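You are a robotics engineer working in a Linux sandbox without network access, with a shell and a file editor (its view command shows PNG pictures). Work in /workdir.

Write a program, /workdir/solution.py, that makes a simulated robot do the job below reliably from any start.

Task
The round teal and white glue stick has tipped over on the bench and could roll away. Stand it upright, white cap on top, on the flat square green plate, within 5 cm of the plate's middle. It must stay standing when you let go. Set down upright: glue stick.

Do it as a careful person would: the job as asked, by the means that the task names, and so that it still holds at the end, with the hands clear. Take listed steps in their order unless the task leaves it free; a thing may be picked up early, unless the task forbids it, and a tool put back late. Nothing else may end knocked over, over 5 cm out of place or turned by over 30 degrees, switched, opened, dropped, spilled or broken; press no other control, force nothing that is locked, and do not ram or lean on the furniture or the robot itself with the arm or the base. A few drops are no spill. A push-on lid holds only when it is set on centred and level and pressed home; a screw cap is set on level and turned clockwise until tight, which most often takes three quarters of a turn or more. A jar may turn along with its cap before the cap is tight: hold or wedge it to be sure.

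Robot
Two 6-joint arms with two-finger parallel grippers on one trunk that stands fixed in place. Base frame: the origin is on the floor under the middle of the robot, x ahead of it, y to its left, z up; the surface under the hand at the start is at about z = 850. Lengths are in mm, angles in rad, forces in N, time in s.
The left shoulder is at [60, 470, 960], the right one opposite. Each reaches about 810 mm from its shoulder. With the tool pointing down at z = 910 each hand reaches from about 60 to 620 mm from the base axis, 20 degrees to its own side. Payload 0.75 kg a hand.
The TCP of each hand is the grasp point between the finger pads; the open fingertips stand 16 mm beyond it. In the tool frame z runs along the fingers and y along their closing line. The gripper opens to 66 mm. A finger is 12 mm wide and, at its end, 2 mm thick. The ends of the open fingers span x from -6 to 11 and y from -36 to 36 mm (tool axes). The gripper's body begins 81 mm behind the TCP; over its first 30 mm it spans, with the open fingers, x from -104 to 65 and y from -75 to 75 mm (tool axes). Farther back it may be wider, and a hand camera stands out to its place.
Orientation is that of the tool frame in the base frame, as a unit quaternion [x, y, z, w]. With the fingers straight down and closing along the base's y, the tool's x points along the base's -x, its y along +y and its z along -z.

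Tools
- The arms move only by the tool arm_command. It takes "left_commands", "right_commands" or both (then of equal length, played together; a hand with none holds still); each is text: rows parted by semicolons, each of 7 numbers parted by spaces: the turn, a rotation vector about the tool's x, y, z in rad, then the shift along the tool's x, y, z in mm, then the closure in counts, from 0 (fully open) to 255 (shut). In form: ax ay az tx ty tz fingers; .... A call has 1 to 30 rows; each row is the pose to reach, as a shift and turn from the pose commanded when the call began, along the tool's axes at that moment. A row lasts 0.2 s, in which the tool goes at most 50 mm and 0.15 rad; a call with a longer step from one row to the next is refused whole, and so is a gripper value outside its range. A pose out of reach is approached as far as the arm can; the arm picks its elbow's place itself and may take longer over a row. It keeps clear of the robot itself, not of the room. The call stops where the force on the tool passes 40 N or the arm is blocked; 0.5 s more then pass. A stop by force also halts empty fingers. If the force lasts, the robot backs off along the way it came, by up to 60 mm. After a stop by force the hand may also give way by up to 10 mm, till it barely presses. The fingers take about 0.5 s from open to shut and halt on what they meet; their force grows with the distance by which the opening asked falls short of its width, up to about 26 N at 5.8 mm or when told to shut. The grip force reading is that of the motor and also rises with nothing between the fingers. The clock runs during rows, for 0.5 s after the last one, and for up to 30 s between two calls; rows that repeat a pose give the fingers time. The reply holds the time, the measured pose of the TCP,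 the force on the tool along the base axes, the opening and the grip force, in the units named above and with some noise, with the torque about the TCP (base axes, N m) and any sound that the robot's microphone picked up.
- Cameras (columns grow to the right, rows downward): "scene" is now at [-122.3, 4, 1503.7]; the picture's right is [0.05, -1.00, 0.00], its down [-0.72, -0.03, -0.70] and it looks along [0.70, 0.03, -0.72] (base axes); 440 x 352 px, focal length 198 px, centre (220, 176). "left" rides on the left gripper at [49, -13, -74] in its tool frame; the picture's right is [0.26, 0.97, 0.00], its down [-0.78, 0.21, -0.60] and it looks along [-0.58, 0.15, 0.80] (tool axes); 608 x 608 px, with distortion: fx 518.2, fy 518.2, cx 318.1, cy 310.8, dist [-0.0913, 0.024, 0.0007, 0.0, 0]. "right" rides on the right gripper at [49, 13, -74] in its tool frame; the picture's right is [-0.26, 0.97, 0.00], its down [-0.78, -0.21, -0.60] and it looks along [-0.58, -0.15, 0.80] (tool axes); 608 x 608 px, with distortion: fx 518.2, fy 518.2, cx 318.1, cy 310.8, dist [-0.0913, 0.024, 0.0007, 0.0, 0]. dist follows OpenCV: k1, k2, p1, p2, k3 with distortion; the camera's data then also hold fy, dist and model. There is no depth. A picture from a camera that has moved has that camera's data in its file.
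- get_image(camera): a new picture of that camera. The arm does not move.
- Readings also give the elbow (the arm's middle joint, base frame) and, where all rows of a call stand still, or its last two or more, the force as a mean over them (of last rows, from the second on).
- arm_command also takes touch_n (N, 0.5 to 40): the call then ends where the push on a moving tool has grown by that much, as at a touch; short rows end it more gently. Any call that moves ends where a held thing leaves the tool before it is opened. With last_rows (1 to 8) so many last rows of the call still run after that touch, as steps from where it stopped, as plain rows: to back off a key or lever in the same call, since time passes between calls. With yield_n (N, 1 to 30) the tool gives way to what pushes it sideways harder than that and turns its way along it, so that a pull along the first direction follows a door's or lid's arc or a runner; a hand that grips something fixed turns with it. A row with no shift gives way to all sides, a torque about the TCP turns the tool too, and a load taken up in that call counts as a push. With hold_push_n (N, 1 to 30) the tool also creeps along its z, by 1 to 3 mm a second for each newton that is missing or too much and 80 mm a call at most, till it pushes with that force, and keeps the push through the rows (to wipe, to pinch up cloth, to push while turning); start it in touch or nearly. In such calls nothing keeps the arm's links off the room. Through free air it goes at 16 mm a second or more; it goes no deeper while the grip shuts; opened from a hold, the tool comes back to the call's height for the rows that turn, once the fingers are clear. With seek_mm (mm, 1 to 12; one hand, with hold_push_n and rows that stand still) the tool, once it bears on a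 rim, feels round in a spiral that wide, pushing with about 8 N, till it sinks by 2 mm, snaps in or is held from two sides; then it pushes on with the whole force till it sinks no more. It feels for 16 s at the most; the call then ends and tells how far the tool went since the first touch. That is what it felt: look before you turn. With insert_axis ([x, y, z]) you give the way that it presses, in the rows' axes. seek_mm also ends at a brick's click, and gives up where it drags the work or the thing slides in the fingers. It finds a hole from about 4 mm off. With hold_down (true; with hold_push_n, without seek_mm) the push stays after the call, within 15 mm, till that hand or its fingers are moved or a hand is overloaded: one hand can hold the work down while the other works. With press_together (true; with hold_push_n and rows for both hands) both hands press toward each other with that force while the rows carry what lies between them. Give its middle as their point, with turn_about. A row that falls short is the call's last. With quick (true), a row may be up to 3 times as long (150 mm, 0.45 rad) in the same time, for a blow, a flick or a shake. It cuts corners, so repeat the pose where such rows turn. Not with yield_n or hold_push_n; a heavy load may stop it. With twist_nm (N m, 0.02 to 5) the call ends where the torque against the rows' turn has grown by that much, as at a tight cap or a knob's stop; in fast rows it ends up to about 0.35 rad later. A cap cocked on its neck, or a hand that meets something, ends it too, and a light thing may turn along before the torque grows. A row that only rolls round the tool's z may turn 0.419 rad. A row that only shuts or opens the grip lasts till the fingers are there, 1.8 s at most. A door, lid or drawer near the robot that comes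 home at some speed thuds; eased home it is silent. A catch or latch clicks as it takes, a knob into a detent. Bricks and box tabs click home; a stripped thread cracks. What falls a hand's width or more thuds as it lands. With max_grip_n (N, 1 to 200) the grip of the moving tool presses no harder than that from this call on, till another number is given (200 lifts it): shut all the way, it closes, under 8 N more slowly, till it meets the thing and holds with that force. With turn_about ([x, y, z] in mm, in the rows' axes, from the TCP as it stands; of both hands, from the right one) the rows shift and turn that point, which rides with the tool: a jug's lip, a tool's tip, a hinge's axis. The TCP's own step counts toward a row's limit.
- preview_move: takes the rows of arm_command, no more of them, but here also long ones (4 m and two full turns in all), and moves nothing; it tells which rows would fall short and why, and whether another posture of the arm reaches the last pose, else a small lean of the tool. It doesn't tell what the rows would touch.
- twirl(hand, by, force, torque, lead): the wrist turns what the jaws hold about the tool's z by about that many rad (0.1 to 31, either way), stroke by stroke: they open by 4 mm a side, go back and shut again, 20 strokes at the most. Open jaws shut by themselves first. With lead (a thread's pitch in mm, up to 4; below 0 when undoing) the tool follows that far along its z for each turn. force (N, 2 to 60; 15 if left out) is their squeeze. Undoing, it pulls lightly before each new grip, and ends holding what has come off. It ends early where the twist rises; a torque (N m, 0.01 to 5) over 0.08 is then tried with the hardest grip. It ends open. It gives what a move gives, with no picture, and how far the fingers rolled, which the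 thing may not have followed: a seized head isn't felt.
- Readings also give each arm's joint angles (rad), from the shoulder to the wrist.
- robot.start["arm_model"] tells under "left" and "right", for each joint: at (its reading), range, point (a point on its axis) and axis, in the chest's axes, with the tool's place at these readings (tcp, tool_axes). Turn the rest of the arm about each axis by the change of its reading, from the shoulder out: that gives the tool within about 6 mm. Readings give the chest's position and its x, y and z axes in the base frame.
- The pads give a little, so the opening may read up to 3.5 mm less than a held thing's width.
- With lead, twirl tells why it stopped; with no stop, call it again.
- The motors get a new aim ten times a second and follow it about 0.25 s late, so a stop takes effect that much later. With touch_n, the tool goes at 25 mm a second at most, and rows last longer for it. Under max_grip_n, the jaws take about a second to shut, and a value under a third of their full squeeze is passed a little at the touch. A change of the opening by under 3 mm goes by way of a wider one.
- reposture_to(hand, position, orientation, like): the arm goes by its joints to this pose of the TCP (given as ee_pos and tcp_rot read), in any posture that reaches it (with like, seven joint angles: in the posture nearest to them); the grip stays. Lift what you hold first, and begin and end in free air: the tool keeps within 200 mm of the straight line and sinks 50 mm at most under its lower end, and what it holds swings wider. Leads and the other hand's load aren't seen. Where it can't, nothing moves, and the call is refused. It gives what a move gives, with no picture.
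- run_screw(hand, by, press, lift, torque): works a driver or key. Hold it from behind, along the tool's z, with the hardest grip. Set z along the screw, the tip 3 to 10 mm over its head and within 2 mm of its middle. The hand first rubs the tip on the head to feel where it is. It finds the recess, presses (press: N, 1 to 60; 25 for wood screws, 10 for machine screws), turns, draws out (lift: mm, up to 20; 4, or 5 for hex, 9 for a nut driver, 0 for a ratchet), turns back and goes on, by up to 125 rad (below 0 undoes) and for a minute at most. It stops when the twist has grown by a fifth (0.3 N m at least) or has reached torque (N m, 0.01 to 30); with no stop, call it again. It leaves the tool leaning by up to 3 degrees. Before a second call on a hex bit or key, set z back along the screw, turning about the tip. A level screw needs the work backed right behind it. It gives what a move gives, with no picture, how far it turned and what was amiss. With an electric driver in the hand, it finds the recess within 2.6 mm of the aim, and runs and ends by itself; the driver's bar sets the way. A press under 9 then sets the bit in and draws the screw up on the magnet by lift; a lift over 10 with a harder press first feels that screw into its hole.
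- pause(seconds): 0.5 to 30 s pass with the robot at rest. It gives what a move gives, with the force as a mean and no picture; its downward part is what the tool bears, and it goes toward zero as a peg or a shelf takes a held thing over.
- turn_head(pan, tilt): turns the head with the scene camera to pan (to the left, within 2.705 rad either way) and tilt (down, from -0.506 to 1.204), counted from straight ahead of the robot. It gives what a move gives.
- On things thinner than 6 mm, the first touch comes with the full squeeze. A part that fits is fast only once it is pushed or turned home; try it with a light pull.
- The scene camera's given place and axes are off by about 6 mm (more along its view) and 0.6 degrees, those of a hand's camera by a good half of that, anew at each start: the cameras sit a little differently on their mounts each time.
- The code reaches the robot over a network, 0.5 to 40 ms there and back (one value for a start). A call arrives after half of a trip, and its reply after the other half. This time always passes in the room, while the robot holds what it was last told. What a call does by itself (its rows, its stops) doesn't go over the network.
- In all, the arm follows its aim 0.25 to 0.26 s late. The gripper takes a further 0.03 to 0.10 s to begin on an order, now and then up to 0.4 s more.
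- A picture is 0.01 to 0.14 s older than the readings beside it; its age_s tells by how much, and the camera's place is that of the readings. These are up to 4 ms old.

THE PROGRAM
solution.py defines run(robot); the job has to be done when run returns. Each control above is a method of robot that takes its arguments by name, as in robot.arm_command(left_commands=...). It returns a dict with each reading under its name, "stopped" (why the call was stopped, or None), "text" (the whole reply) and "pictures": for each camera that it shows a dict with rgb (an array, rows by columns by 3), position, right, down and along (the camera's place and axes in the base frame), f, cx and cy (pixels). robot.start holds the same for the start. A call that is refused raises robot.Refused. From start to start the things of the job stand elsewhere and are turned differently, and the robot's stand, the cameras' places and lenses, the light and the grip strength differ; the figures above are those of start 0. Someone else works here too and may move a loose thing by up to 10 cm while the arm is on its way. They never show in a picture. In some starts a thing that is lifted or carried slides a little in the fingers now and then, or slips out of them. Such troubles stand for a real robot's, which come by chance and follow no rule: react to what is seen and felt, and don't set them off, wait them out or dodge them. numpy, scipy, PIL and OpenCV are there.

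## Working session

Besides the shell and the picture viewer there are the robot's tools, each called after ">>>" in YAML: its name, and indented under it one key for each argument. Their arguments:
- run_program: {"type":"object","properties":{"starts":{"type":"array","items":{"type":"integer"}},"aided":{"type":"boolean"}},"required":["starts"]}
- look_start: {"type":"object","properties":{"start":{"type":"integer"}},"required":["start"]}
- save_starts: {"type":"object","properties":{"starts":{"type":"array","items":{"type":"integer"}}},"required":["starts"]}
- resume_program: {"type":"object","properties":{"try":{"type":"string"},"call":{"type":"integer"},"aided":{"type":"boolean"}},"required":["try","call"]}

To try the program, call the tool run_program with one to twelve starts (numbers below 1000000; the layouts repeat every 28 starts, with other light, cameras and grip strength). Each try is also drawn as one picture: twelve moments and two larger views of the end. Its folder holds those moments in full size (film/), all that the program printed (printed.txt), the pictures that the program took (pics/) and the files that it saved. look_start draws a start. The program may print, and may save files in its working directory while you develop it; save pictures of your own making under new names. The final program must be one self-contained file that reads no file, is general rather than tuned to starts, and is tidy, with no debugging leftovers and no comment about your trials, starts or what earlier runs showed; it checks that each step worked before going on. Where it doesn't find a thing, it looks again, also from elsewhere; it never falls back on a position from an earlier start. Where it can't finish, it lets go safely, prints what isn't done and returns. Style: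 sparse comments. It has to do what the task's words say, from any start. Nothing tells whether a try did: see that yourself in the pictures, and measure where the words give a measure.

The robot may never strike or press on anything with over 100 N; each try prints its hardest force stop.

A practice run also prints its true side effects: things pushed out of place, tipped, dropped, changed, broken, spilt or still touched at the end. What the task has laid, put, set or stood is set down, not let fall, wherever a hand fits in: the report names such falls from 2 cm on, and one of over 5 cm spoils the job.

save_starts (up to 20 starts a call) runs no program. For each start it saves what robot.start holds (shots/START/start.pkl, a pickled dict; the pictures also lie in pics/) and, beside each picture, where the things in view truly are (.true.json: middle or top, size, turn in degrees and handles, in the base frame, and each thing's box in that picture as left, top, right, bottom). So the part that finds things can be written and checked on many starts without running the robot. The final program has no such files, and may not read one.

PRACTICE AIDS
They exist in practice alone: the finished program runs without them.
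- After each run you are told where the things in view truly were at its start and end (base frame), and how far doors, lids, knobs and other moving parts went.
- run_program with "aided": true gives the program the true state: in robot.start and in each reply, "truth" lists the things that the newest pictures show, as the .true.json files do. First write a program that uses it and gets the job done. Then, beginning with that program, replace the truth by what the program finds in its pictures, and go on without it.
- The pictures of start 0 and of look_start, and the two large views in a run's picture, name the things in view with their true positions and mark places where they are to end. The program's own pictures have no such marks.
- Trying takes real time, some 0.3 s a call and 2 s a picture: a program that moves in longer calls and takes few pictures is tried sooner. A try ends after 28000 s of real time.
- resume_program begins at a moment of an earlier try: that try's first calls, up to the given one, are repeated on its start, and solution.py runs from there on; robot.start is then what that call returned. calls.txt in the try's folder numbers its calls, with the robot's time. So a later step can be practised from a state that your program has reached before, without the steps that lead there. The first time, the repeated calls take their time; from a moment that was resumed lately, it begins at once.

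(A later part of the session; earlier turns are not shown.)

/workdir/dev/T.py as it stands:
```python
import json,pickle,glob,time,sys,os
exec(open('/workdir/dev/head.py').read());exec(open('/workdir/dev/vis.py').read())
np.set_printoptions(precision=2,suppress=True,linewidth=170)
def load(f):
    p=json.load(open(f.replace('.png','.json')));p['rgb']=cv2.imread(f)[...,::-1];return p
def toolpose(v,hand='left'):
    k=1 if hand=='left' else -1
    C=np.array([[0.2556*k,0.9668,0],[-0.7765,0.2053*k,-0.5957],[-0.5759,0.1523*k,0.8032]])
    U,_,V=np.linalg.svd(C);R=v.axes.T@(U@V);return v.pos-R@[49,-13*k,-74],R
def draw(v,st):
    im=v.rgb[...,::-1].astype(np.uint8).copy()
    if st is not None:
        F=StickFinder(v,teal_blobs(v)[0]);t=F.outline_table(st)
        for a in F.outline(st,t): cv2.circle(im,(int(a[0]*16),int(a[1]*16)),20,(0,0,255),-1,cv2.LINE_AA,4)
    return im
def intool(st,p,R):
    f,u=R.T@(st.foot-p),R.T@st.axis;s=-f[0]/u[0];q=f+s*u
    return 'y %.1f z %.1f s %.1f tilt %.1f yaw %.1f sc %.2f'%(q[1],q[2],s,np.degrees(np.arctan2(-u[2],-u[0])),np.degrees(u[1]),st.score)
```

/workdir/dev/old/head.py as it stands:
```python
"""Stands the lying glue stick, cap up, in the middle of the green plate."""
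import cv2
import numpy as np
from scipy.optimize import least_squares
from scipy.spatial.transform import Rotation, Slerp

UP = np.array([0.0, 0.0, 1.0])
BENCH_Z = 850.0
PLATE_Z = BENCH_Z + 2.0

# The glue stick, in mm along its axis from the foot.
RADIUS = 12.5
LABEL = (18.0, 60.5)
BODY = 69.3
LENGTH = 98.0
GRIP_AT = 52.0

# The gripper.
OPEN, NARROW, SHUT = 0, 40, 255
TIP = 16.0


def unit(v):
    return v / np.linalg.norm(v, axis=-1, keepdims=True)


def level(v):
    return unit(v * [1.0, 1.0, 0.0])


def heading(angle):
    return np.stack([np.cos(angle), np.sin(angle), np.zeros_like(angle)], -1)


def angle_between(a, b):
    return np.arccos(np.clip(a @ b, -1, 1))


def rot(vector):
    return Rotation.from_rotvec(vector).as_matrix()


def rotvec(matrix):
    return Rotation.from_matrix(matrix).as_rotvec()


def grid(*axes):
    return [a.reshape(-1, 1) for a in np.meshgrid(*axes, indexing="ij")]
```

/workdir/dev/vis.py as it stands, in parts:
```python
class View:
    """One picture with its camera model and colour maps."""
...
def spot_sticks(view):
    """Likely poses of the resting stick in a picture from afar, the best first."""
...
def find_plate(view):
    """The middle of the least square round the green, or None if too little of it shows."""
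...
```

View /workdir/runs/035_start124/film.png

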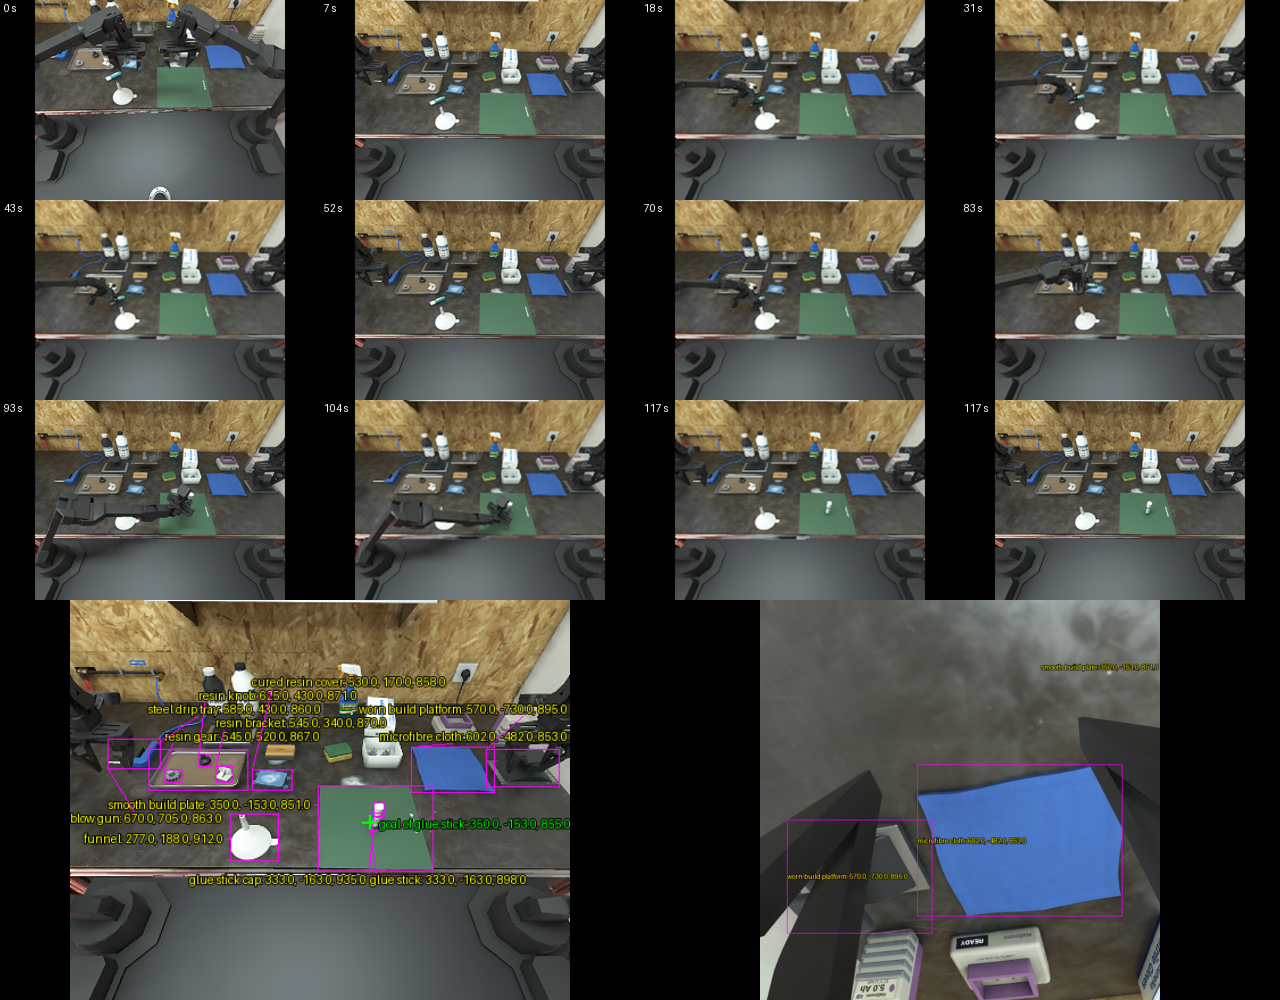

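>>> run_program:
  starts: [131,132,133,134,135,136,137,138]

```text
start 131: the program ran to its end; ended at 73 s after 71 calls; force stops 0; side effects: none; picture: runs/036_start131/film.png
truly, at the start (base frame, mm): glue stick middle [524.0, 220.0, 863.0], turned 33.0 degrees; smooth build plate middle [459.0, -193.0, 851.0], turned 160.0 degrees; funnel middle [377.0, 138.0, 912.0], turned -89.0 degrees; resin gear middle [645.0, 470.0, 867.0], turned -90.0 degrees
truly, at the end (base frame, mm): glue stick middle [460.0, -193.0, 898.0], turned -59.0 degrees; smooth build plate middle [458.0, -192.0, 851.0], turned 160.0 degrees; glue stick cap middle [460.0, -193.0, 935.0], turned -59.0 degrees; funnel middle [377.0, 138.0, 912.0], turned -89.0 degrees; resin gear middle [645.0, 470.0, 867.0], turned -90.0 degrees; resin bracket middle [645.0, 290.0, 870.0], turned -114.0 degrees; steel drip tray middle [685.0, 380.0, 860.0], turned -90.0 degrees
truly, parts that move: top drawer unit drawer slides from 0 (shut) to 375 (open) mm: 0 at the start, 0 to 0 on the way, 0 at the end; second drawer unit drawer slides from 0 (shut) to 375 (open) mm: 0 at the start, 0 to 0 on the way, 0 at the end
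Done: the glue stick stands in the middle of the green plate.

start 132: the program ran to its end; ended at 67 s after 62 calls; force stops 0; side effects: none; picture: runs/036_start132/film.png
truly, at the start (base frame, mm): glue stick middle [524.0, 270.0, 863.0], turned 33.0 degrees; smooth build plate middle [432.0, -151.0, 851.0], turned 168.0 degrees; funnel middle [377.0, 188.0, 912.0], turned -89.0 degrees; glue stick cap middle [504.0, 301.0, 863.0], turned 33.0 degrees; cured resin cover middle [630.0, 170.0, 858.0], turned -101.0 degrees; resin bracket middle [645.0, 340.0, 870.0], turned -114.0 degrees
truly, at the end (base frame, mm): glue stick middle [417.0, -150.0, 898.0], turned -51.0 degrees; smooth build plate middle [432.0, -151.0, 851.0], turned 168.0 degrees; funnel middle [377.0, 188.0, 912.0], turned -89.0 degrees; glue stick cap middle [417.0, -150.0, 935.0], turned -51.0 degrees; resin gear middle [645.0, 520.0, 867.0], turned -90.0 degrees; resin bracket middle [645.0, 340.0, 870.0], turned -114.0 degrees; steel drip tray middle [685.0, 430.0, 860.0], turned -90.0 degrees; microfibre cloth middle [702.0, -482.0, 853.0], its own corners [[582.0, -359.0, 853.0], [577.0, -593.0, 854.0], [814.0, -600.0, 853.0], [819.0, -366.0, 853.0]], 100% lying open
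truly, parts that move: top drawer unit drawer slides from 0 (shut) to 375 (open) mm: 0 at the start, 0 to 0 on the way, 0 at the end; second drawer unit drawer slides from 0 (shut) to 375 (open) mm: 0 at the start, 0 to 0 on the way, 0 at the end
Done: the glue stick stands in the middle of the green plate.

start 133: the program ran to its end; ended at 75 s after 75 calls; force stops 0; side effects: none; picture: runs/036_start133/film.png
truly, at the start (base frame, mm): glue stick middle [424.0, 270.0, 863.0], turned 33.0 degrees; smooth build plate middle [336.0, -146.0, 851.0], turned -177.0 degrees; funnel middle [277.0, 188.0, 912.0], turned -89.0 degrees; glue stick cap middle [404.0, 301.0, 863.0], turned 33.0 degrees; cured resin cover middle [530.0, 170.0, 858.0], turned -101.0 degrees; resin bracket middle [545.0, 340.0, 870.0], turned -114.0 degrees; sanding block middle [670.0, 150.0, 865.0], turned -90.0 degrees; steel drip tray middle [585.0, 430.0, 860.0], turned -90.0 degrees
truly, at the end (base frame, mm): glue stick middle [337.0, -160.0, 898.0], turned -58.0 degrees; smooth build plate middle [336.0, -146.0, 851.0], turned -177.0 degrees; resin gear middle [545.0, 520.0, 867.0], turned -90.0 degrees; glue stick cap middle [337.0, -160.0, 935.0], turned -58.0 degrees; resin bracket middle [545.0, 340.0, 870.0], turned -114.0 degrees; funnel middle [277.0, 188.0, 912.0], turned -89.0 degrees; steel drip tray middle [585.0, 430.0, 860.0], turned -90.0 degrees; microfibre cloth middle [602.0, -482.0, 853.0], its own corners [[482.0, -359.0, 853.0], [477.0, -593.0, 854.0], [714.0, -600.0, 853.0], [719.0, -366.0, 853.0]], 100% lying open; resin knob middle [625.0, 430.0, 871.0], turned -78.0 degrees; worn build platform middle [570.0, -730.0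, 895.0], turned -90.0 degrees; blow gun middle [670.0, 705.0, 863.0], turned -90.0 degrees; cured resin cover middle [530.0, 170.0, 858.0], turned -101.0 degrees
truly, parts that move: blow gun trigger turns from 0 (shut) to 12 (open) degrees: -0 at the start, -0 to -0 on the way, -0 at the end; top drawer unit drawer slides from 0 (shut) to 375 (open) mm: 0 at the start, 0 to 0 on the way, 0 at the end
Done: the glue stick stands in the middle of the green plate.

start 134: the program ran to its end; ended at 66 s after 61 calls; force stops 0; side effects: none; picture: runs/036_start134/film.png
truly, at the start (base frame, mm): glue stick middle [424.0, 320.0, 863.0], turned 33.0 degrees; smooth build plate middle [384.0, -101.0, 851.0], turned 70.0 degrees; funnel middle [277.0, 238.0, 912.0], turned -89.0 degrees; glue stick cap middle [404.0, 351.0, 863.0], turned 33.0 degrees; cured resin cover middle [530.0, 220.0, 858.0], turned -101.0 degrees; resin bracket middle [545.0, 390.0, 870.0], turned -114.0 degrees; sanding block middle [670.0, 200.0, 865.0], turned -90.0 degrees; scrap tub middle [650.0, -180.0, 880.0], turned -90.0 degrees; sponge middle [670.0, -20.0, 866.0]
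truly, at the end (base frame, mm): glue stick middle [385.0, -97.0, 898.0], turned -51.0 degrees; smooth build plate middle [384.0, -101.0, 851.0], turned 70.0 degrees; funnel middle [277.0, 238.0, 912.0], turned -89.0 degrees; resin bracket middle [545.0, 390.0, 870.0], turned -114.0 degrees; resin gear middle [545.0, 570.0, 867.0], turned -90.0 degrees; steel drip tray middle [585.0, 480.0, 860.0], turned -90.0 degrees; microfibre cloth middle [602.0, -432.0, 853.0], its own corners [[482.0, -309.0, 853.0], [477.0, -543.0, 854.0], [714.0, -550.0, 853.0], [719.0, -316.0, 853.0]], 100% lying open; resin knob middle [625.0, 480.0, 871.0], turned -78.0 degrees; worn build platform middle [570.0, -680.0, 895.0], turned -90.0 degrees; cured resin cover middle [530.0, 220.0, 858.0], turned -101.0 degrees; glue stick cap middle [385.0, -97.0, 935.0], turned -51.0 degrees
Done: the glue stick stands in the middle of the green plate.

start 135: the program ran to its end; ended at 72 s after 71 calls; force stops 0; side effects: none; picture: runs/036_start135/film.png
truly, at the start (base frame, mm): glue stick middle [474.0, 270.0, 863.0], turned 33.0 degrees; smooth build plate middle [435.0, -128.0, 851.0], turned 165.0 degrees; funnel middle [327.0, 188.0, 912.0], turned -89.0 degrees; resin gear middle [595.0, 520.0, 867.0], turned -90.0 degrees
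truly, at the end (base frame, mm): glue stick middle [432.0, -135.0, 898.0], turned -51.0 degrees; smooth build plate middle [435.0, -128.0, 851.0], turned 165.0 degrees; funnel middle [327.0, 188.0, 912.0], turned -89.0 degrees; resin gear middle [595.0, 520.0, 867.0], turned -90.0 degrees; resin bracket middle [595.0, 340.0, 870.0], turned -114.0 degrees; glue stick cap middle [432.0, -135.0, 935.0], turned -51.0 degrees; steel drip tray middle [635.0, 430.0, 860.0], turned -90.0 degrees; microfibre cloth middle [652.0, -482.0, 853.0], its own corners [[532.0, -359.0, 853.0], [527.0, -593.0, 854.0], [764.0, -600.0, 853.0], [769.0, -366.0, 853.0]], 100% lying open; resin knob middle [675.0, 430.0, 871.0], turned -78.0 degrees; worn build platform middle [620.0, -730.0, 895.0], turned -90.0 degrees
truly, parts that move: top drawer unit drawer slides from 0 (shut) to 375 (open) mm: 0 at the start, 0 to 0 on the way, 0 at the end; second drawer unit drawer slides from 0 (shut) to 375 (open) mm: 0 at the start, 0 to 0 on the way, 0 at the end
Done: the glue stick stands in the middle of the green plate.

start 136: the program ran to its end; ended at 452 s after 326 calls; force stops 0; side effects: none; picture: runs/036_start136/film.png
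truly, at the start (base frame, mm): glue stick middle [474.0, 270.0, 863.0], turned 33.0 degrees; smooth build plate middle [399.0, -109.0, 851.0], turned -168.0 degrees; funnel middle [327.0, 188.0, 912.0], turned -89.0 degrees; glue stick cap middle [454.0, 301.0, 863.0], turned 33.0 degrees; cured resin cover middle [580.0, 170.0, 858.0], turned -101.0 degrees; resin bracket middle [595.0, 340.0, 870.0], turned -114.0 degrees
truly, at the end (base frame, mm): glue stick middle [403.0, -109.0, 898.0], turned -53.0 degrees; smooth build plate middle [399.0, -109.0, 851.0], turned -168.0 degrees; funnel middle [327.0, 188.0, 912.0], turned -89.0 degrees; resin gear middle [595.0, 520.0, 867.0], turned -90.0 degrees; resin bracket middle [595.0, 340.0, 870.0], turned -114.0 degrees; steel drip tray middle [635.0, 430.0, 860.0], turned -90.0 degrees; microfibre cloth middle [652.0, -482.0, 853.0], its own corners [[532.0, -359.0, 853.0], [527.0, -593.0, 854.0], [764.0, -600.0, 853.0], [769.0, -366.0, 853.0]], 100% lying open; glue stick cap middle [403.0, -109.0, 935.0], turned -53.0 degrees; resin knob middle [675.0, 430.0, 871.0], turned -78.0 degrees; worn build platform middle [620.0, -730.0, 895.0], turned -90.0 degrees
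truly, parts that move: top drawer unit drawer slides from 0 (shut) to 375 (open) mm: 0 at the start, 0 to 0 on the way, 0 at the end; second drawer unit drawer slides from 0 (shut) to 375 (open) mm: 0 at the start, 0 to 0 on the way, 0 at the end
Setback: the glue stick is not in sight
Setback: the glue stick is not in sight
Setback: the glue stick is not in sight
Setback: the glue stick is not in sight
Setback: the glue stick is not in sight
Setback: the glue stick is not in sight
Setback: the glue stick is not in sight
Setback: the glue stick is not in sight
Setback: the glue stick is not in sight
Not done: the glue stick was not seen standing in the middle of the green plate.

start 137: the program ran to its end; ended at 64 s after 59 calls; force stops 0; side effects: none; picture: runs/036_start137/film.png
truly, at the start (base frame, mm): glue stick middle [524.0, 270.0, 863.0], turned 33.0 degrees; smooth build plate middle [459.0, -131.0, 851.0], turned -72.0 degrees; funnel middle [377.0, 188.0, 912.0], turned -89.0 degrees; glue stick cap middle [504.0, 301.0, 863.0], turned 33.0 degrees; cured resin cover middle [630.0, 170.0, 858.0], turned -101.0 degrees; resin bracket middle [645.0, 340.0, 870.0], turned -114.0 degrees
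truly, at the end (base frame, mm): glue stick middle [469.0, -119.0, 898.0], turned -46.0 degrees; smooth build plate middle [459.0, -131.0, 851.0], turned -72.0 degrees; funnel middle [377.0, 188.0, 912.0], turned -89.0 degrees; resin gear middle [645.0, 520.0, 867.0], turned -90.0 degrees; glue stick cap middle [469.0, -119.0, 935.0], turned -46.0 degrees; resin bracket middle [645.0, 340.0, 870.0], turned -114.0 degrees; steel drip tray middle [685.0, 430.0, 860.0], turned -90.0 degrees; microfibre cloth middle [702.0, -482.0, 853.0], its own corners [[582.0, -359.0, 853.0], [577.0, -593.0, 854.0], [814.0, -600.0, 853.0], [819.0, -366.0, 853.0]], 100% lying open
truly, parts that move: top drawer unit drawer slides from 0 (shut) to 375 (open) mm: 0 at the start, 0 to 0 on the way, 0 at the end; second drawer unit drawer slides from 0 (shut) to 375 (open) mm: 0 at the start, 0 to 0 on the way, 0 at the end
Done: the glue stick stands in the middle of the green plate.

start 138: the program ran to its end; ended at 67 s after 64 calls; force stops 0; side effects: none; picture: runs/036_start138/film.png
truly, at the start (base frame, mm): glue stick middle [474.0, 270.0, 863.0], turned 33.0 degrees; smooth build plate middle [375.0, -182.0, 851.0], turned 5.0 degrees; funnel middle [327.0, 188.0, 912.0], turned -89.0 degrees; glue stick cap middle [454.0, 301.0, 863.0], turned 33.0 degrees; cured resin cover middle [580.0, 170.0, 858.0], turned -101.0 degrees
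truly, at the end (base frame, mm): glue stick middle [361.0, -198.0, 898.0], turned -56.0 degrees; smooth build plate middle [375.0, -182.0, 851.0], turned 5.0 degrees; glue stick cap middle [361.0, -198.0, 935.0], turned -56.0 degrees; funnel middle [327.0, 188.0, 912.0], turned -89.0 degrees; resin gear middle [595.0, 520.0, 867.0], turned -90.0 degrees; resin bracket middle [595.0, 340.0, 870.0], turned -114.0 degrees; steel drip tray middle [635.0, 430.0, 860.0], turned -90.0 degrees; microfibre cloth middle [652.0, -482.0, 853.0], its own corners [[532.0, -359.0, 853.0], [527.0, -593.0, 854.0], [764.0, -600.0, 853.0], [769.0, -366.0, 853.0]], 100% lying open; resin knob middle [675.0, 430.0, 871.0], turned -78.0 degrees; worn build platform middle [620.0, -730.0, 895.0], turned -90.0 degrees
truly, parts that move: top drawer unit drawer slides from 0 (shut) to 375 (open) mm: 0 at the start, 0 to 0 on the way, 0 at the end; second drawer unit drawer slides from 0 (shut) to 375 (open) mm: 0 at the start, 0 to 0 on the way, 0 at the end
Done: the glue stick stands in the middle of the green plate.
```

>>> run_program:
  starts: [139,140,141,142,143,144,145,146]

```text
start 139: the program ran to its end; ended at 76 s after 75 calls; force stops 0; side effects: none; picture: runs/037_start139/film.png
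truly, at the start (base frame, mm): glue stick middle [524.0, 320.0, 863.0], turned 33.0 degrees; smooth build plate middle [435.0, -101.0, 851.0], turned 102.0 degrees; funnel middle [377.0, 238.0, 912.0], turned -89.0 degrees
truly, at the end (base frame, mm): glue stick middle [413.0, -120.0, 898.0], turned -53.0 degrees; smooth build plate middle [435.0, -101.0, 851.0], turned 102.0 degrees; funnel middle [377.0, 238.0, 912.0], turned -89.0 degrees; glue stick cap middle [413.0, -120.0, 935.0], turned -53.0 degrees; resin bracket middle [645.0, 390.0, 870.0], turned -114.0 degrees; resin gear middle [645.0, 570.0, 867.0], turned -90.0 degrees; steel drip tray middle [685.0, 480.0, 860.0], turned -90.0 degrees; microfibre cloth middle [702.0, -432.0, 853.0], its own corners [[582.0, -309.0, 853.0], [577.0, -543.0, 854.0], [814.0, -550.0, 853.0], [819.0, -316.0, 853.0]], 100% lying open
truly, parts that move: top drawer unit drawer slides from 0 (shut) to 375 (open) mm: 0 at the start, 0 to 0 on the way, 0 at the end; second drawer unit drawer slides from 0 (shut) to 375 (open) mm: 0 at the start, 0 to 0 on the way, 0 at the end
Done: the glue stick stands in the middle of the green plate.

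start 140: the program ran to its end; ended at 72 s after 65 calls; force stops 0; side effects: none; picture: runs/037_start140/film.png
truly, at the start (base frame, mm): glue stick middle [474.0, 320.0, 863.0], turned 33.0 degrees; smooth build plate middle [435.0, -125.0, 851.0], turned -97.0 degrees; funnel middle [327.0, 238.0, 912.0], turned -89.0 degrees; glue stick cap middle [454.0, 351.0, 863.0], turned 33.0 degrees; cured resin cover middle [580.0, 220.0, 858.0], turned -101.0 degrees; resin bracket middle [595.0, 390.0, 870.0], turned -114.0 degrees
truly, at the end (base frame, mm): glue stick middle [422.0, -125.0, 898.0], turned -55.0 degrees; smooth build plate middle [435.0, -125.0, 851.0], turned -97.0 degrees; funnel middle [327.0, 238.0, 912.0], turned -89.0 degrees; resin bracket middle [595.0, 390.0, 870.0], turned -114.0 degrees; resin gear middle [595.0, 570.0, 867.0], turned -90.0 degrees; steel drip tray middle [635.0, 480.0, 860.0], turned -90.0 degrees; glue stick cap middle [422.0, -125.0, 935.0], turned -55.0 degrees; microfibre cloth middle [652.0, -432.0, 853.0], its own corners [[532.0, -309.0, 853.0], [527.0, -543.0, 854.0], [764.0, -550.0, 853.0], [769.0, -316.0, 853.0]], 100% lying open; resin knob middle [675.0, 480.0, 871.0], turned -78.0 degrees; worn build platform middle [620.0, -680.0, 895.0], turned -90.0 degrees; cured resin cover middle [580.0, 220.0, 858.0], turned -101.0 degrees
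truly, parts that move: top drawer unit drawer slides from 0 (shut) to 375 (open) mm: 0 at the start, 0 to 0 on the way, 0 at the end; second drawer unit drawer slides from 0 (shut) to 375 (open) mm: 0 at the start, 0 to 0 on the way, 0 at the end
Done: the glue stick stands in the middle of the green plate.

start 141: the program ran to its end; ended at 67 s after 62 calls; force stops 0; side effects: none; picture: runs/037_start141/film.png
truly, at the start (base frame, mm): glue stick middle [424.0, 320.0, 863.0], turned 33.0 degrees; smooth build plate middle [371.0, -92.0, 851.0], turned 93.0 degrees; funnel middle [277.0, 238.0, 912.0], turned -89.0 degrees; glue stick cap middle [404.0, 351.0, 863.0], turned 33.0 degrees; cured resin cover middle [530.0, 220.0, 858.0], turned -101.0 degrees; resin bracket middle [545.0, 390.0, 870.0], turned -114.0 degrees; sanding block middle [670.0, 200.0, 865.0], turned -90.0 degrees; sponge middle [670.0, -20.0, 866.0]; scrap tub middle [650.0, -180.0, 880.0], turned -90.0 degrees
truly, at the end (base frame, mm): glue stick middle [369.0, -83.0, 898.0], turned -53.0 degrees; smooth build plate middle [371.0, -92.0, 851.0], turned 93.0 degrees; funnel middle [277.0, 238.0, 912.0], turned -89.0 degrees; resin bracket middle [545.0, 390.0, 870.0], turned -114.0 degrees; resin gear middle [545.0, 570.0, 867.0], turned -90.0 degrees; steel drip tray middle [585.0, 480.0, 860.0], turned -90.0 degrees; microfibre cloth middle [602.0, -432.0, 853.0], its own corners [[482.0, -309.0, 853.0], [477.0, -543.0, 854.0], [714.0, -550.0, 853.0], [719.0, -316.0, 853.0]], 100% lying open; resin knob middle [625.0, 480.0, 871.0], turned -78.0 degrees; worn build platform middle [570.0, -680.0, 895.0], turned -90.0 degrees; cured resin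 cover middle [530.0, 220.0, 858.0], turned -101.0 degrees; glue stick cap middle [369.0, -83.0, 935.0], turned -53.0 degrees
truly, parts that move: top drawer unit drawer slides from 0 (shut) to 375 (open) mm: 0 at the start, 0 to 0 on the way, 0 at the end
Done: the glue stick stands in the middle of the green plate.

start 142: the program ran to its end; ended at 69 s after 64 calls; force stops 0; side effects: none; picture: runs/037_start142/film.png
truly, at the start (base frame, mm): glue stick middle [474.0, 220.0, 863.0], turned 33.0 degrees; smooth build plate middle [411.0, -223.0, 851.0], turned 90.0 degrees; funnel middle [327.0, 138.0, 912.0], turned -89.0 degrees; glue stick cap middle [454.0, 251.0, 863.0], turned 33.0 degrees; cured resin cover middle [580.0, 120.0, 858.0], turned -101.0 degrees; scrap tub middle [700.0, -280.0, 880.0], turned -90.0 degrees; support scrap middle [725.0, -253.0, 865.0], turned -60.0 degrees; sponge middle [720.0, -120.0, 866.0]
truly, at the end (base frame, mm): glue stick middle [398.0, -226.0, 898.0], turned -67.0 degrees; smooth build plate middle [411.0, -223.0, 851.0], turned 90.0 degrees; glue stick cap middle [398.0, -226.0, 935.0], turned -67.0 degrees; resin gear middle [595.0, 470.0, 867.0], turned -90.0 degrees; funnel middle [327.0, 138.0, 912.0], turned -89.0 degrees; steel drip tray middle [635.0, 380.0, 860.0], turned -90.0 degrees; resin bracket middle [595.0, 290.0, 870.0], turned -114.0 degrees; microfibre cloth middle [652.0, -532.0, 853.0], its own corners [[532.0, -409.0, 853.0], [527.0, -643.0, 854.0], [764.0, -650.0, 853.0], [769.0, -416.0, 853.0]], 100% lying open; resin knob middle [675.0, 380.0, 871.0], turned -78.0 degrees
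truly, parts that move: top drawer unit drawer slides from 0 (shut) to 375 (open) mm: 0 at the start, 0 to 0 on the way, 0 at the end; second drawer unit drawer slides from 0 (shut) to 375 (open) mm: 0 at the start, 0 to 0 on the way, 0 at the end
Done: the glue stick stands in the middle of the green plate.

start 143: the program ran to its end; ended at 72 s after 66 calls; force stops 0; side effects: none; picture: runs/037_start143/film.png
truly, at the start (base frame, mm): glue stick middle [524.0, 320.0, 863.0], turned 33.0 degrees; smooth build plate middle [486.0, -91.0, 851.0], turned -76.0 degrees; funnel middle [377.0, 238.0, 912.0], turned -89.0 degrees; glue stick cap middle [504.0, 351.0, 863.0], turned 33.0 degrees; cured resin cover middle [630.0, 220.0, 858.0], turned -101.0 degrees
truly, at the end (base frame, mm): glue stick middle [464.0, -92.0, 898.0], turned -47.0 degrees; smooth build plate middle [486.0, -91.0, 851.0], turned -76.0 degrees; funnel middle [377.0, 238.0, 912.0], turned -89.0 degrees; resin gear middle [645.0, 570.0, 867.0], turned -90.0 degrees; resin bracket middle [645.0, 390.0, 870.0], turned -114.0 degrees; steel drip tray middle [685.0, 480.0, 860.0], turned -90.0 degrees; glue stick cap middle [464.0, -92.0, 935.0], turned -47.0 degrees; microfibre cloth middle [702.0, -432.0, 853.0], its own corners [[582.0, -309.0, 853.0], [577.0, -543.0, 854.0], [814.0, -550.0, 853.0], [819.0, -316.0, 853.0]], 100% lying open
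truly, parts that move: top drawer unit drawer slides from 0 (shut) to 375 (open) mm: 0 at the start, 0 to 0 on the way, 0 at the end; second drawer unit drawer slides from 0 (shut) to 375 (open) mm: 0 at the start, 0 to 0 on the way, 0 at the end
Done: the glue stick stands in the middle of the green plate.

start 144: the program ran to its end; ended at 133 s after 124 calls; force stops 0; side effects: none; picture: runs/037_start144/film.png
truly, at the start (base frame, mm): glue stick middle [474.0, 270.0, 863.0], turned 33.0 degrees; smooth build plate middle [442.0, -91.0, 851.0], turned 94.0 degrees; funnel middle [327.0, 188.0, 912.0], turned -89.0 degrees; glue stick cap middle [454.0, 301.0, 863.0], turned 33.0 degrees; cured resin cover middle [580.0, 170.0, 858.0], turned -101.0 degrees; resin bracket middle [595.0, 340.0, 870.0], turned -114.0 degrees
truly, at the end (base frame, mm): glue stick middle [442.0, -100.0, 898.0], turned -48.0 degrees; smooth build plate middle [442.0, -91.0, 851.0], turned 94.0 degrees; funnel middle [327.0, 188.0, 912.0], turned -89.0 degrees; resin gear middle [595.0, 520.0, 867.0], turned -90.0 degrees; resin bracket middle [595.0, 340.0, 870.0], turned -114.0 degrees; steel drip tray middle [635.0, 430.0, 860.0], turned -90.0 degrees; microfibre cloth middle [652.0, -482.0, 853.0], its own corners [[532.0, -359.0, 853.0], [527.0, -593.0, 854.0], [764.0, -600.0, 853.0], [769.0, -366.0, 853.0]], 100% lying open; resin knob middle [675.0, 430.0, 871.0], turned -78.0 degrees; glue stick cap middle [442.0, -100.0, 935.0], turned -48.0 degrees; worn build platform middle [620.0, -730.0, 895.0], turned -90.0 degrees
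truly, parts that move: top drawer unit drawer slides from 0 (shut) to 375 (open) mm: 0 at the start, 0 to 0 on the way, 0 at the end; second drawer unit drawer slides from 0 (shut) to 375 (open) mm: 0 at the start, 0 to 0 on the way, 0 at the end
Setback: the glue stick slid toward the fingertips
Done: the glue stick stands in the middle of the green plate.

start 145: the program ran to its end; ended at 68 s after 63 calls; force stops 0; side effects: none; picture: runs/037_start145/film.png
truly, at the start (base frame, mm): glue stick middle [424.0, 220.0, 863.0], turned 33.0 degrees; smooth build plate middle [391.0, -240.0, 851.0], turned -2.0 degrees; funnel middle [277.0, 138.0, 912.0], turned -89.0 degrees; glue stick cap middle [404.0, 251.0, 863.0], turned 33.0 degrees; cured resin cover middle [530.0, 120.0, 858.0], turned -101.0 degrees; resin bracket middle [545.0, 290.0, 870.0], turned -114.0 degrees
truly, at the end (base frame, mm): glue stick middle [401.0, -218.0, 898.0], turned -63.0 degrees; smooth build plate middle [391.0, -240.0, 851.0], turned -2.0 degrees; glue stick cap middle [401.0, -218.0, 935.0], turned -63.0 degrees; resin gear middle [545.0, 470.0, 867.0], turned -90.0 degrees; steel drip tray middle [585.0, 380.0, 860.0], turned -90.0 degrees; microfibre cloth middle [602.0, -532.0, 853.0], its own corners [[482.0, -409.0, 853.0], [477.0, -643.0, 854.0], [714.0, -650.0, 853.0], [719.0, -416.0, 853.0]], 100% lying open; resin bracket middle [545.0, 290.0, 870.0], turned -114.0 degrees; funnel middle [277.0, 138.0, 912.0], turned -89.0 degrees; resin knob middle [625.0, 380.0, 871.0], turned -78.0 degrees; blow gun middle [670.0, 655.0, 863.0], turned -90.0 degrees; scrap tub middle [650.0, -280.0, 880.0], turned -90.0 degrees; worn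 build platform middle [570.0, -780.0, 895.0], turned -90.0 degrees
truly, parts that move: blow gun trigger turns from 0 (shut) to 12 (open) degrees: -0 at the start, -0 to -0 on the way, -0 at the end; top drawer unit drawer slides from 0 (shut) to 375 (open) mm: 0 at the start, 0 to 0 on the way, 0 at the end
Done: the glue stick stands in the middle of the green plate.

start 146: the program ran to its end; ended at 73 s after 69 calls; force stops 0; side effects: none; picture: runs/037_start146/film.png
truly, at the start (base frame, mm): glue stick middle [445.0, 251.0, 863.0], turned -154.0 degrees; smooth build plate middle [363.0, -157.0, 851.0], turned 178.0 degrees; funnel middle [327.0, 188.0, 912.0], turned -89.0 degrees; glue stick cap middle [430.0, 284.0, 863.0], turned -154.0 degrees; cured resin cover middle [580.0, 170.0, 858.0], turned -101.0 degrees
truly, at the end (base frame, mm): glue stick middle [357.0, -163.0, 898.0], turned 102.0 degrees; smooth build plate middle [363.0, -157.0, 851.0], turned 178.0 degrees; funnel middle [327.0, 188.0, 912.0], turned -89.0 degrees; glue stick cap middle [357.0, -163.0, 935.0], turned 102.0 degrees; resin gear middle [595.0, 520.0, 867.0], turned -90.0 degrees; resin bracket middle [595.0, 340.0, 870.0], turned -114.0 degrees; steel drip tray middle [635.0, 430.0, 860.0], turned -90.0 degrees; microfibre cloth middle [652.0, -482.0, 853.0], its own corners [[532.0, -359.0, 853.0], [527.0, -593.0, 854.0], [764.0, -600.0, 853.0], [769.0, -366.0, 853.0]], 100% lying open; resin knob middle [675.0, 430.0, 871.0], turned -78.0 degrees; worn build platform middle [620.0, -730.0, 895.0], turned -90.0 degrees
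truly, parts that move: top drawer unit drawer slides from 0 (shut) to 375 (open) mm: 0 at the start, 0 to 0 on the way, 0 at the end; second drawer unit drawer slides from 0 (shut) to 375 (open) mm: 0 at the start, 0 to 0 on the way, 0 at the end
Done: the glue stick stands in the middle of the green plate.
```

```bash
cd /workdir/runs/036_start136; ls pics/*.png | sed 's/pics\///' | sed -n 1,50p | tr '\n' ' '; cd /workdir/dev; cat > t14.py <<'E'
from T import *
d='../runs/036_start136/pics/'
fs=sorted(glob.glob(d+'*.png'))
for f in fs[3:40]:
    if 'scene' in f:
        v=View(load(f));g=spot_sticks(v);print(f[-13:],'plate',find_plate(v),[(s.foot.round(),s.axis.round(1),round(s.score,2)) for s in g[:4]])
E
python t14.py
```

```text
000_left.png 000_right.png 000_scene.png 005_scene.png 007_left.png 010_left.png 012_left.png 029_left.png 033_left.png 035_left.png 038_left.png 040_left.png 042_left.png 045_left.png 047_left.png 049_left.png 050_scene.png 052_left.png 074_left.png 078_scene.png 080_left.png 083_left.png 085_left.png 088_left.png 090_left.png 094_right.png 096_right.png 100_left.png 102_left.png 106_right.png 108_right.png 113_scene.png 115_left.png 117_left.png 120_left.png 122_left.png 124_left.png 128_right.png 130_right.png 134_left.png 136_left.png 140_right.png 142_right.png 146_scene.png 148_left.png 150_left.png 153_left.png 155_left.png 157_left.png 161_right.png 005_scene.png plate [ 396.77 -109.09  852.  ] [(array([500., 228., 862.]), array([-0.5,  0.9,  0. ]), np.float64(0.84)), (array([498., 229., 862.]), array([-0.5,  0.9,  0. ]), np.float64(0.83)), (array([496., 228., 862.]), array([-0.5,  0.9,  0. ]), np.float64(0.81)), (array([554., 152., 852.]), array([0., 0., 1.]), np.float64(0.66))]
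050_scene.png plate [ 395.54 -109.94  852.  ] [(array([555., 152., 852.]), array([0., 0., 1.]), np.float64(0.66)), (array([607., 169., 862.]), array([-1. , -0.1,  0. ]), np.float64(0.64))]
078_scene.png plate [ 397.16 -108.94  852.  ] [(array([554., 151., 852.]), array([0., 0., 1.]), np.float64(0.66)), (array([604., 179., 862.]), array([-1. , -0.1,  0. ]), np.float64(0.63))]
113_scene.png plate [ 397.44 -109.02  852.  ] [(array([555., 152., 852.]), array([0., 0., 1.]), np.float64(0.66)), (array([607., 175., 862.]), array([-1.,  0.,  0.]), np.float64(0.63))]
```

```bash
cd /workdir; md5sum solution.py; wc -l solution.py; ls dev; ls runs/036_start136/pics | head -80; cat runs/036_start136/printed.txt
```

```text
558e72eb7138e4f908f717fd7bf13c9e  solution.py
883 solution.py
T.py
arm.py
build.sh
col.py
dbg.py
exp1.py
exp2.py
exp3.py
exp4.py
exp5.py
exp6.py
exp8.py
exp9.py
final.sh
head.py
held.pkl
held_base.pkl
held_w45.pkl
job.py
lib0.py
m.png
mkexp10.py
mkexp11.py
mkexp7.py
mkheld.py
model.py
mont.py
old
t1.py
t10.py
t11.py
t12.py
t13.py
t14.py
t2.py
t3.py
t4.py
t5.py
t6.py
t7.py
t8.py
t9.py
try1.py
try2.py
vis.py
vis0.py
000_left.json
000_left.png
000_right.json
000_right.png
000_scene.json
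000_scene.png
005_scene.json
005_scene.png
007_left.json
007_left.png
010_left.json
010_left.png
012_left.json
012_left.png
029_left.json
029_left.png
033_left.json
033_left.png
035_left.json
035_left.png
038_left.json
038_left.png
040_left.json
040_left.png
042_left.json
042_left.png
045_left.json
045_left.png
047_left.json
047_left.png
049_left.json
049_left.png
050_scene.json
050_scene.png
052_left.json
052_left.png
074_left.json
074_left.png
078_scene.json
078_scene.png
080_left.json
080_left.png
083_left.json
083_left.png
085_left.json
085_left.png
088_left.json
088_left.png
090_left.json
090_left.png
094_right.json
094_right.png
096_right.json
096_right.png
100_left.json
100_left.png
102_left.json
102_left.png
106_right.json
106_right.png
108_right.json
108_right.png
113_scene.json
113_scene.png
115_left.json
115_left.png
117_left.json
117_left.png
120_left.json
120_left.png
122_left.json
122_left.png
124_left.json
124_left.png
128_right.json
128_right.png
130_right.json
130_right.png
134_left.json
134_left.png
Setback: the glue stick is not in sight
Setback: the glue stick is not in sight
Setback: the glue stick is not in sight
Setback: the glue stick is not in sight
Setback: the glue stick is not in sight
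Setback: the glue stick is not in sight
Setback: the glue stick is not in sight
Setback: the glue stick is not in sight
Setback: the glue stick is not in sight
Not done: the glue stick was not seen standing in the middle of the green plate.
```

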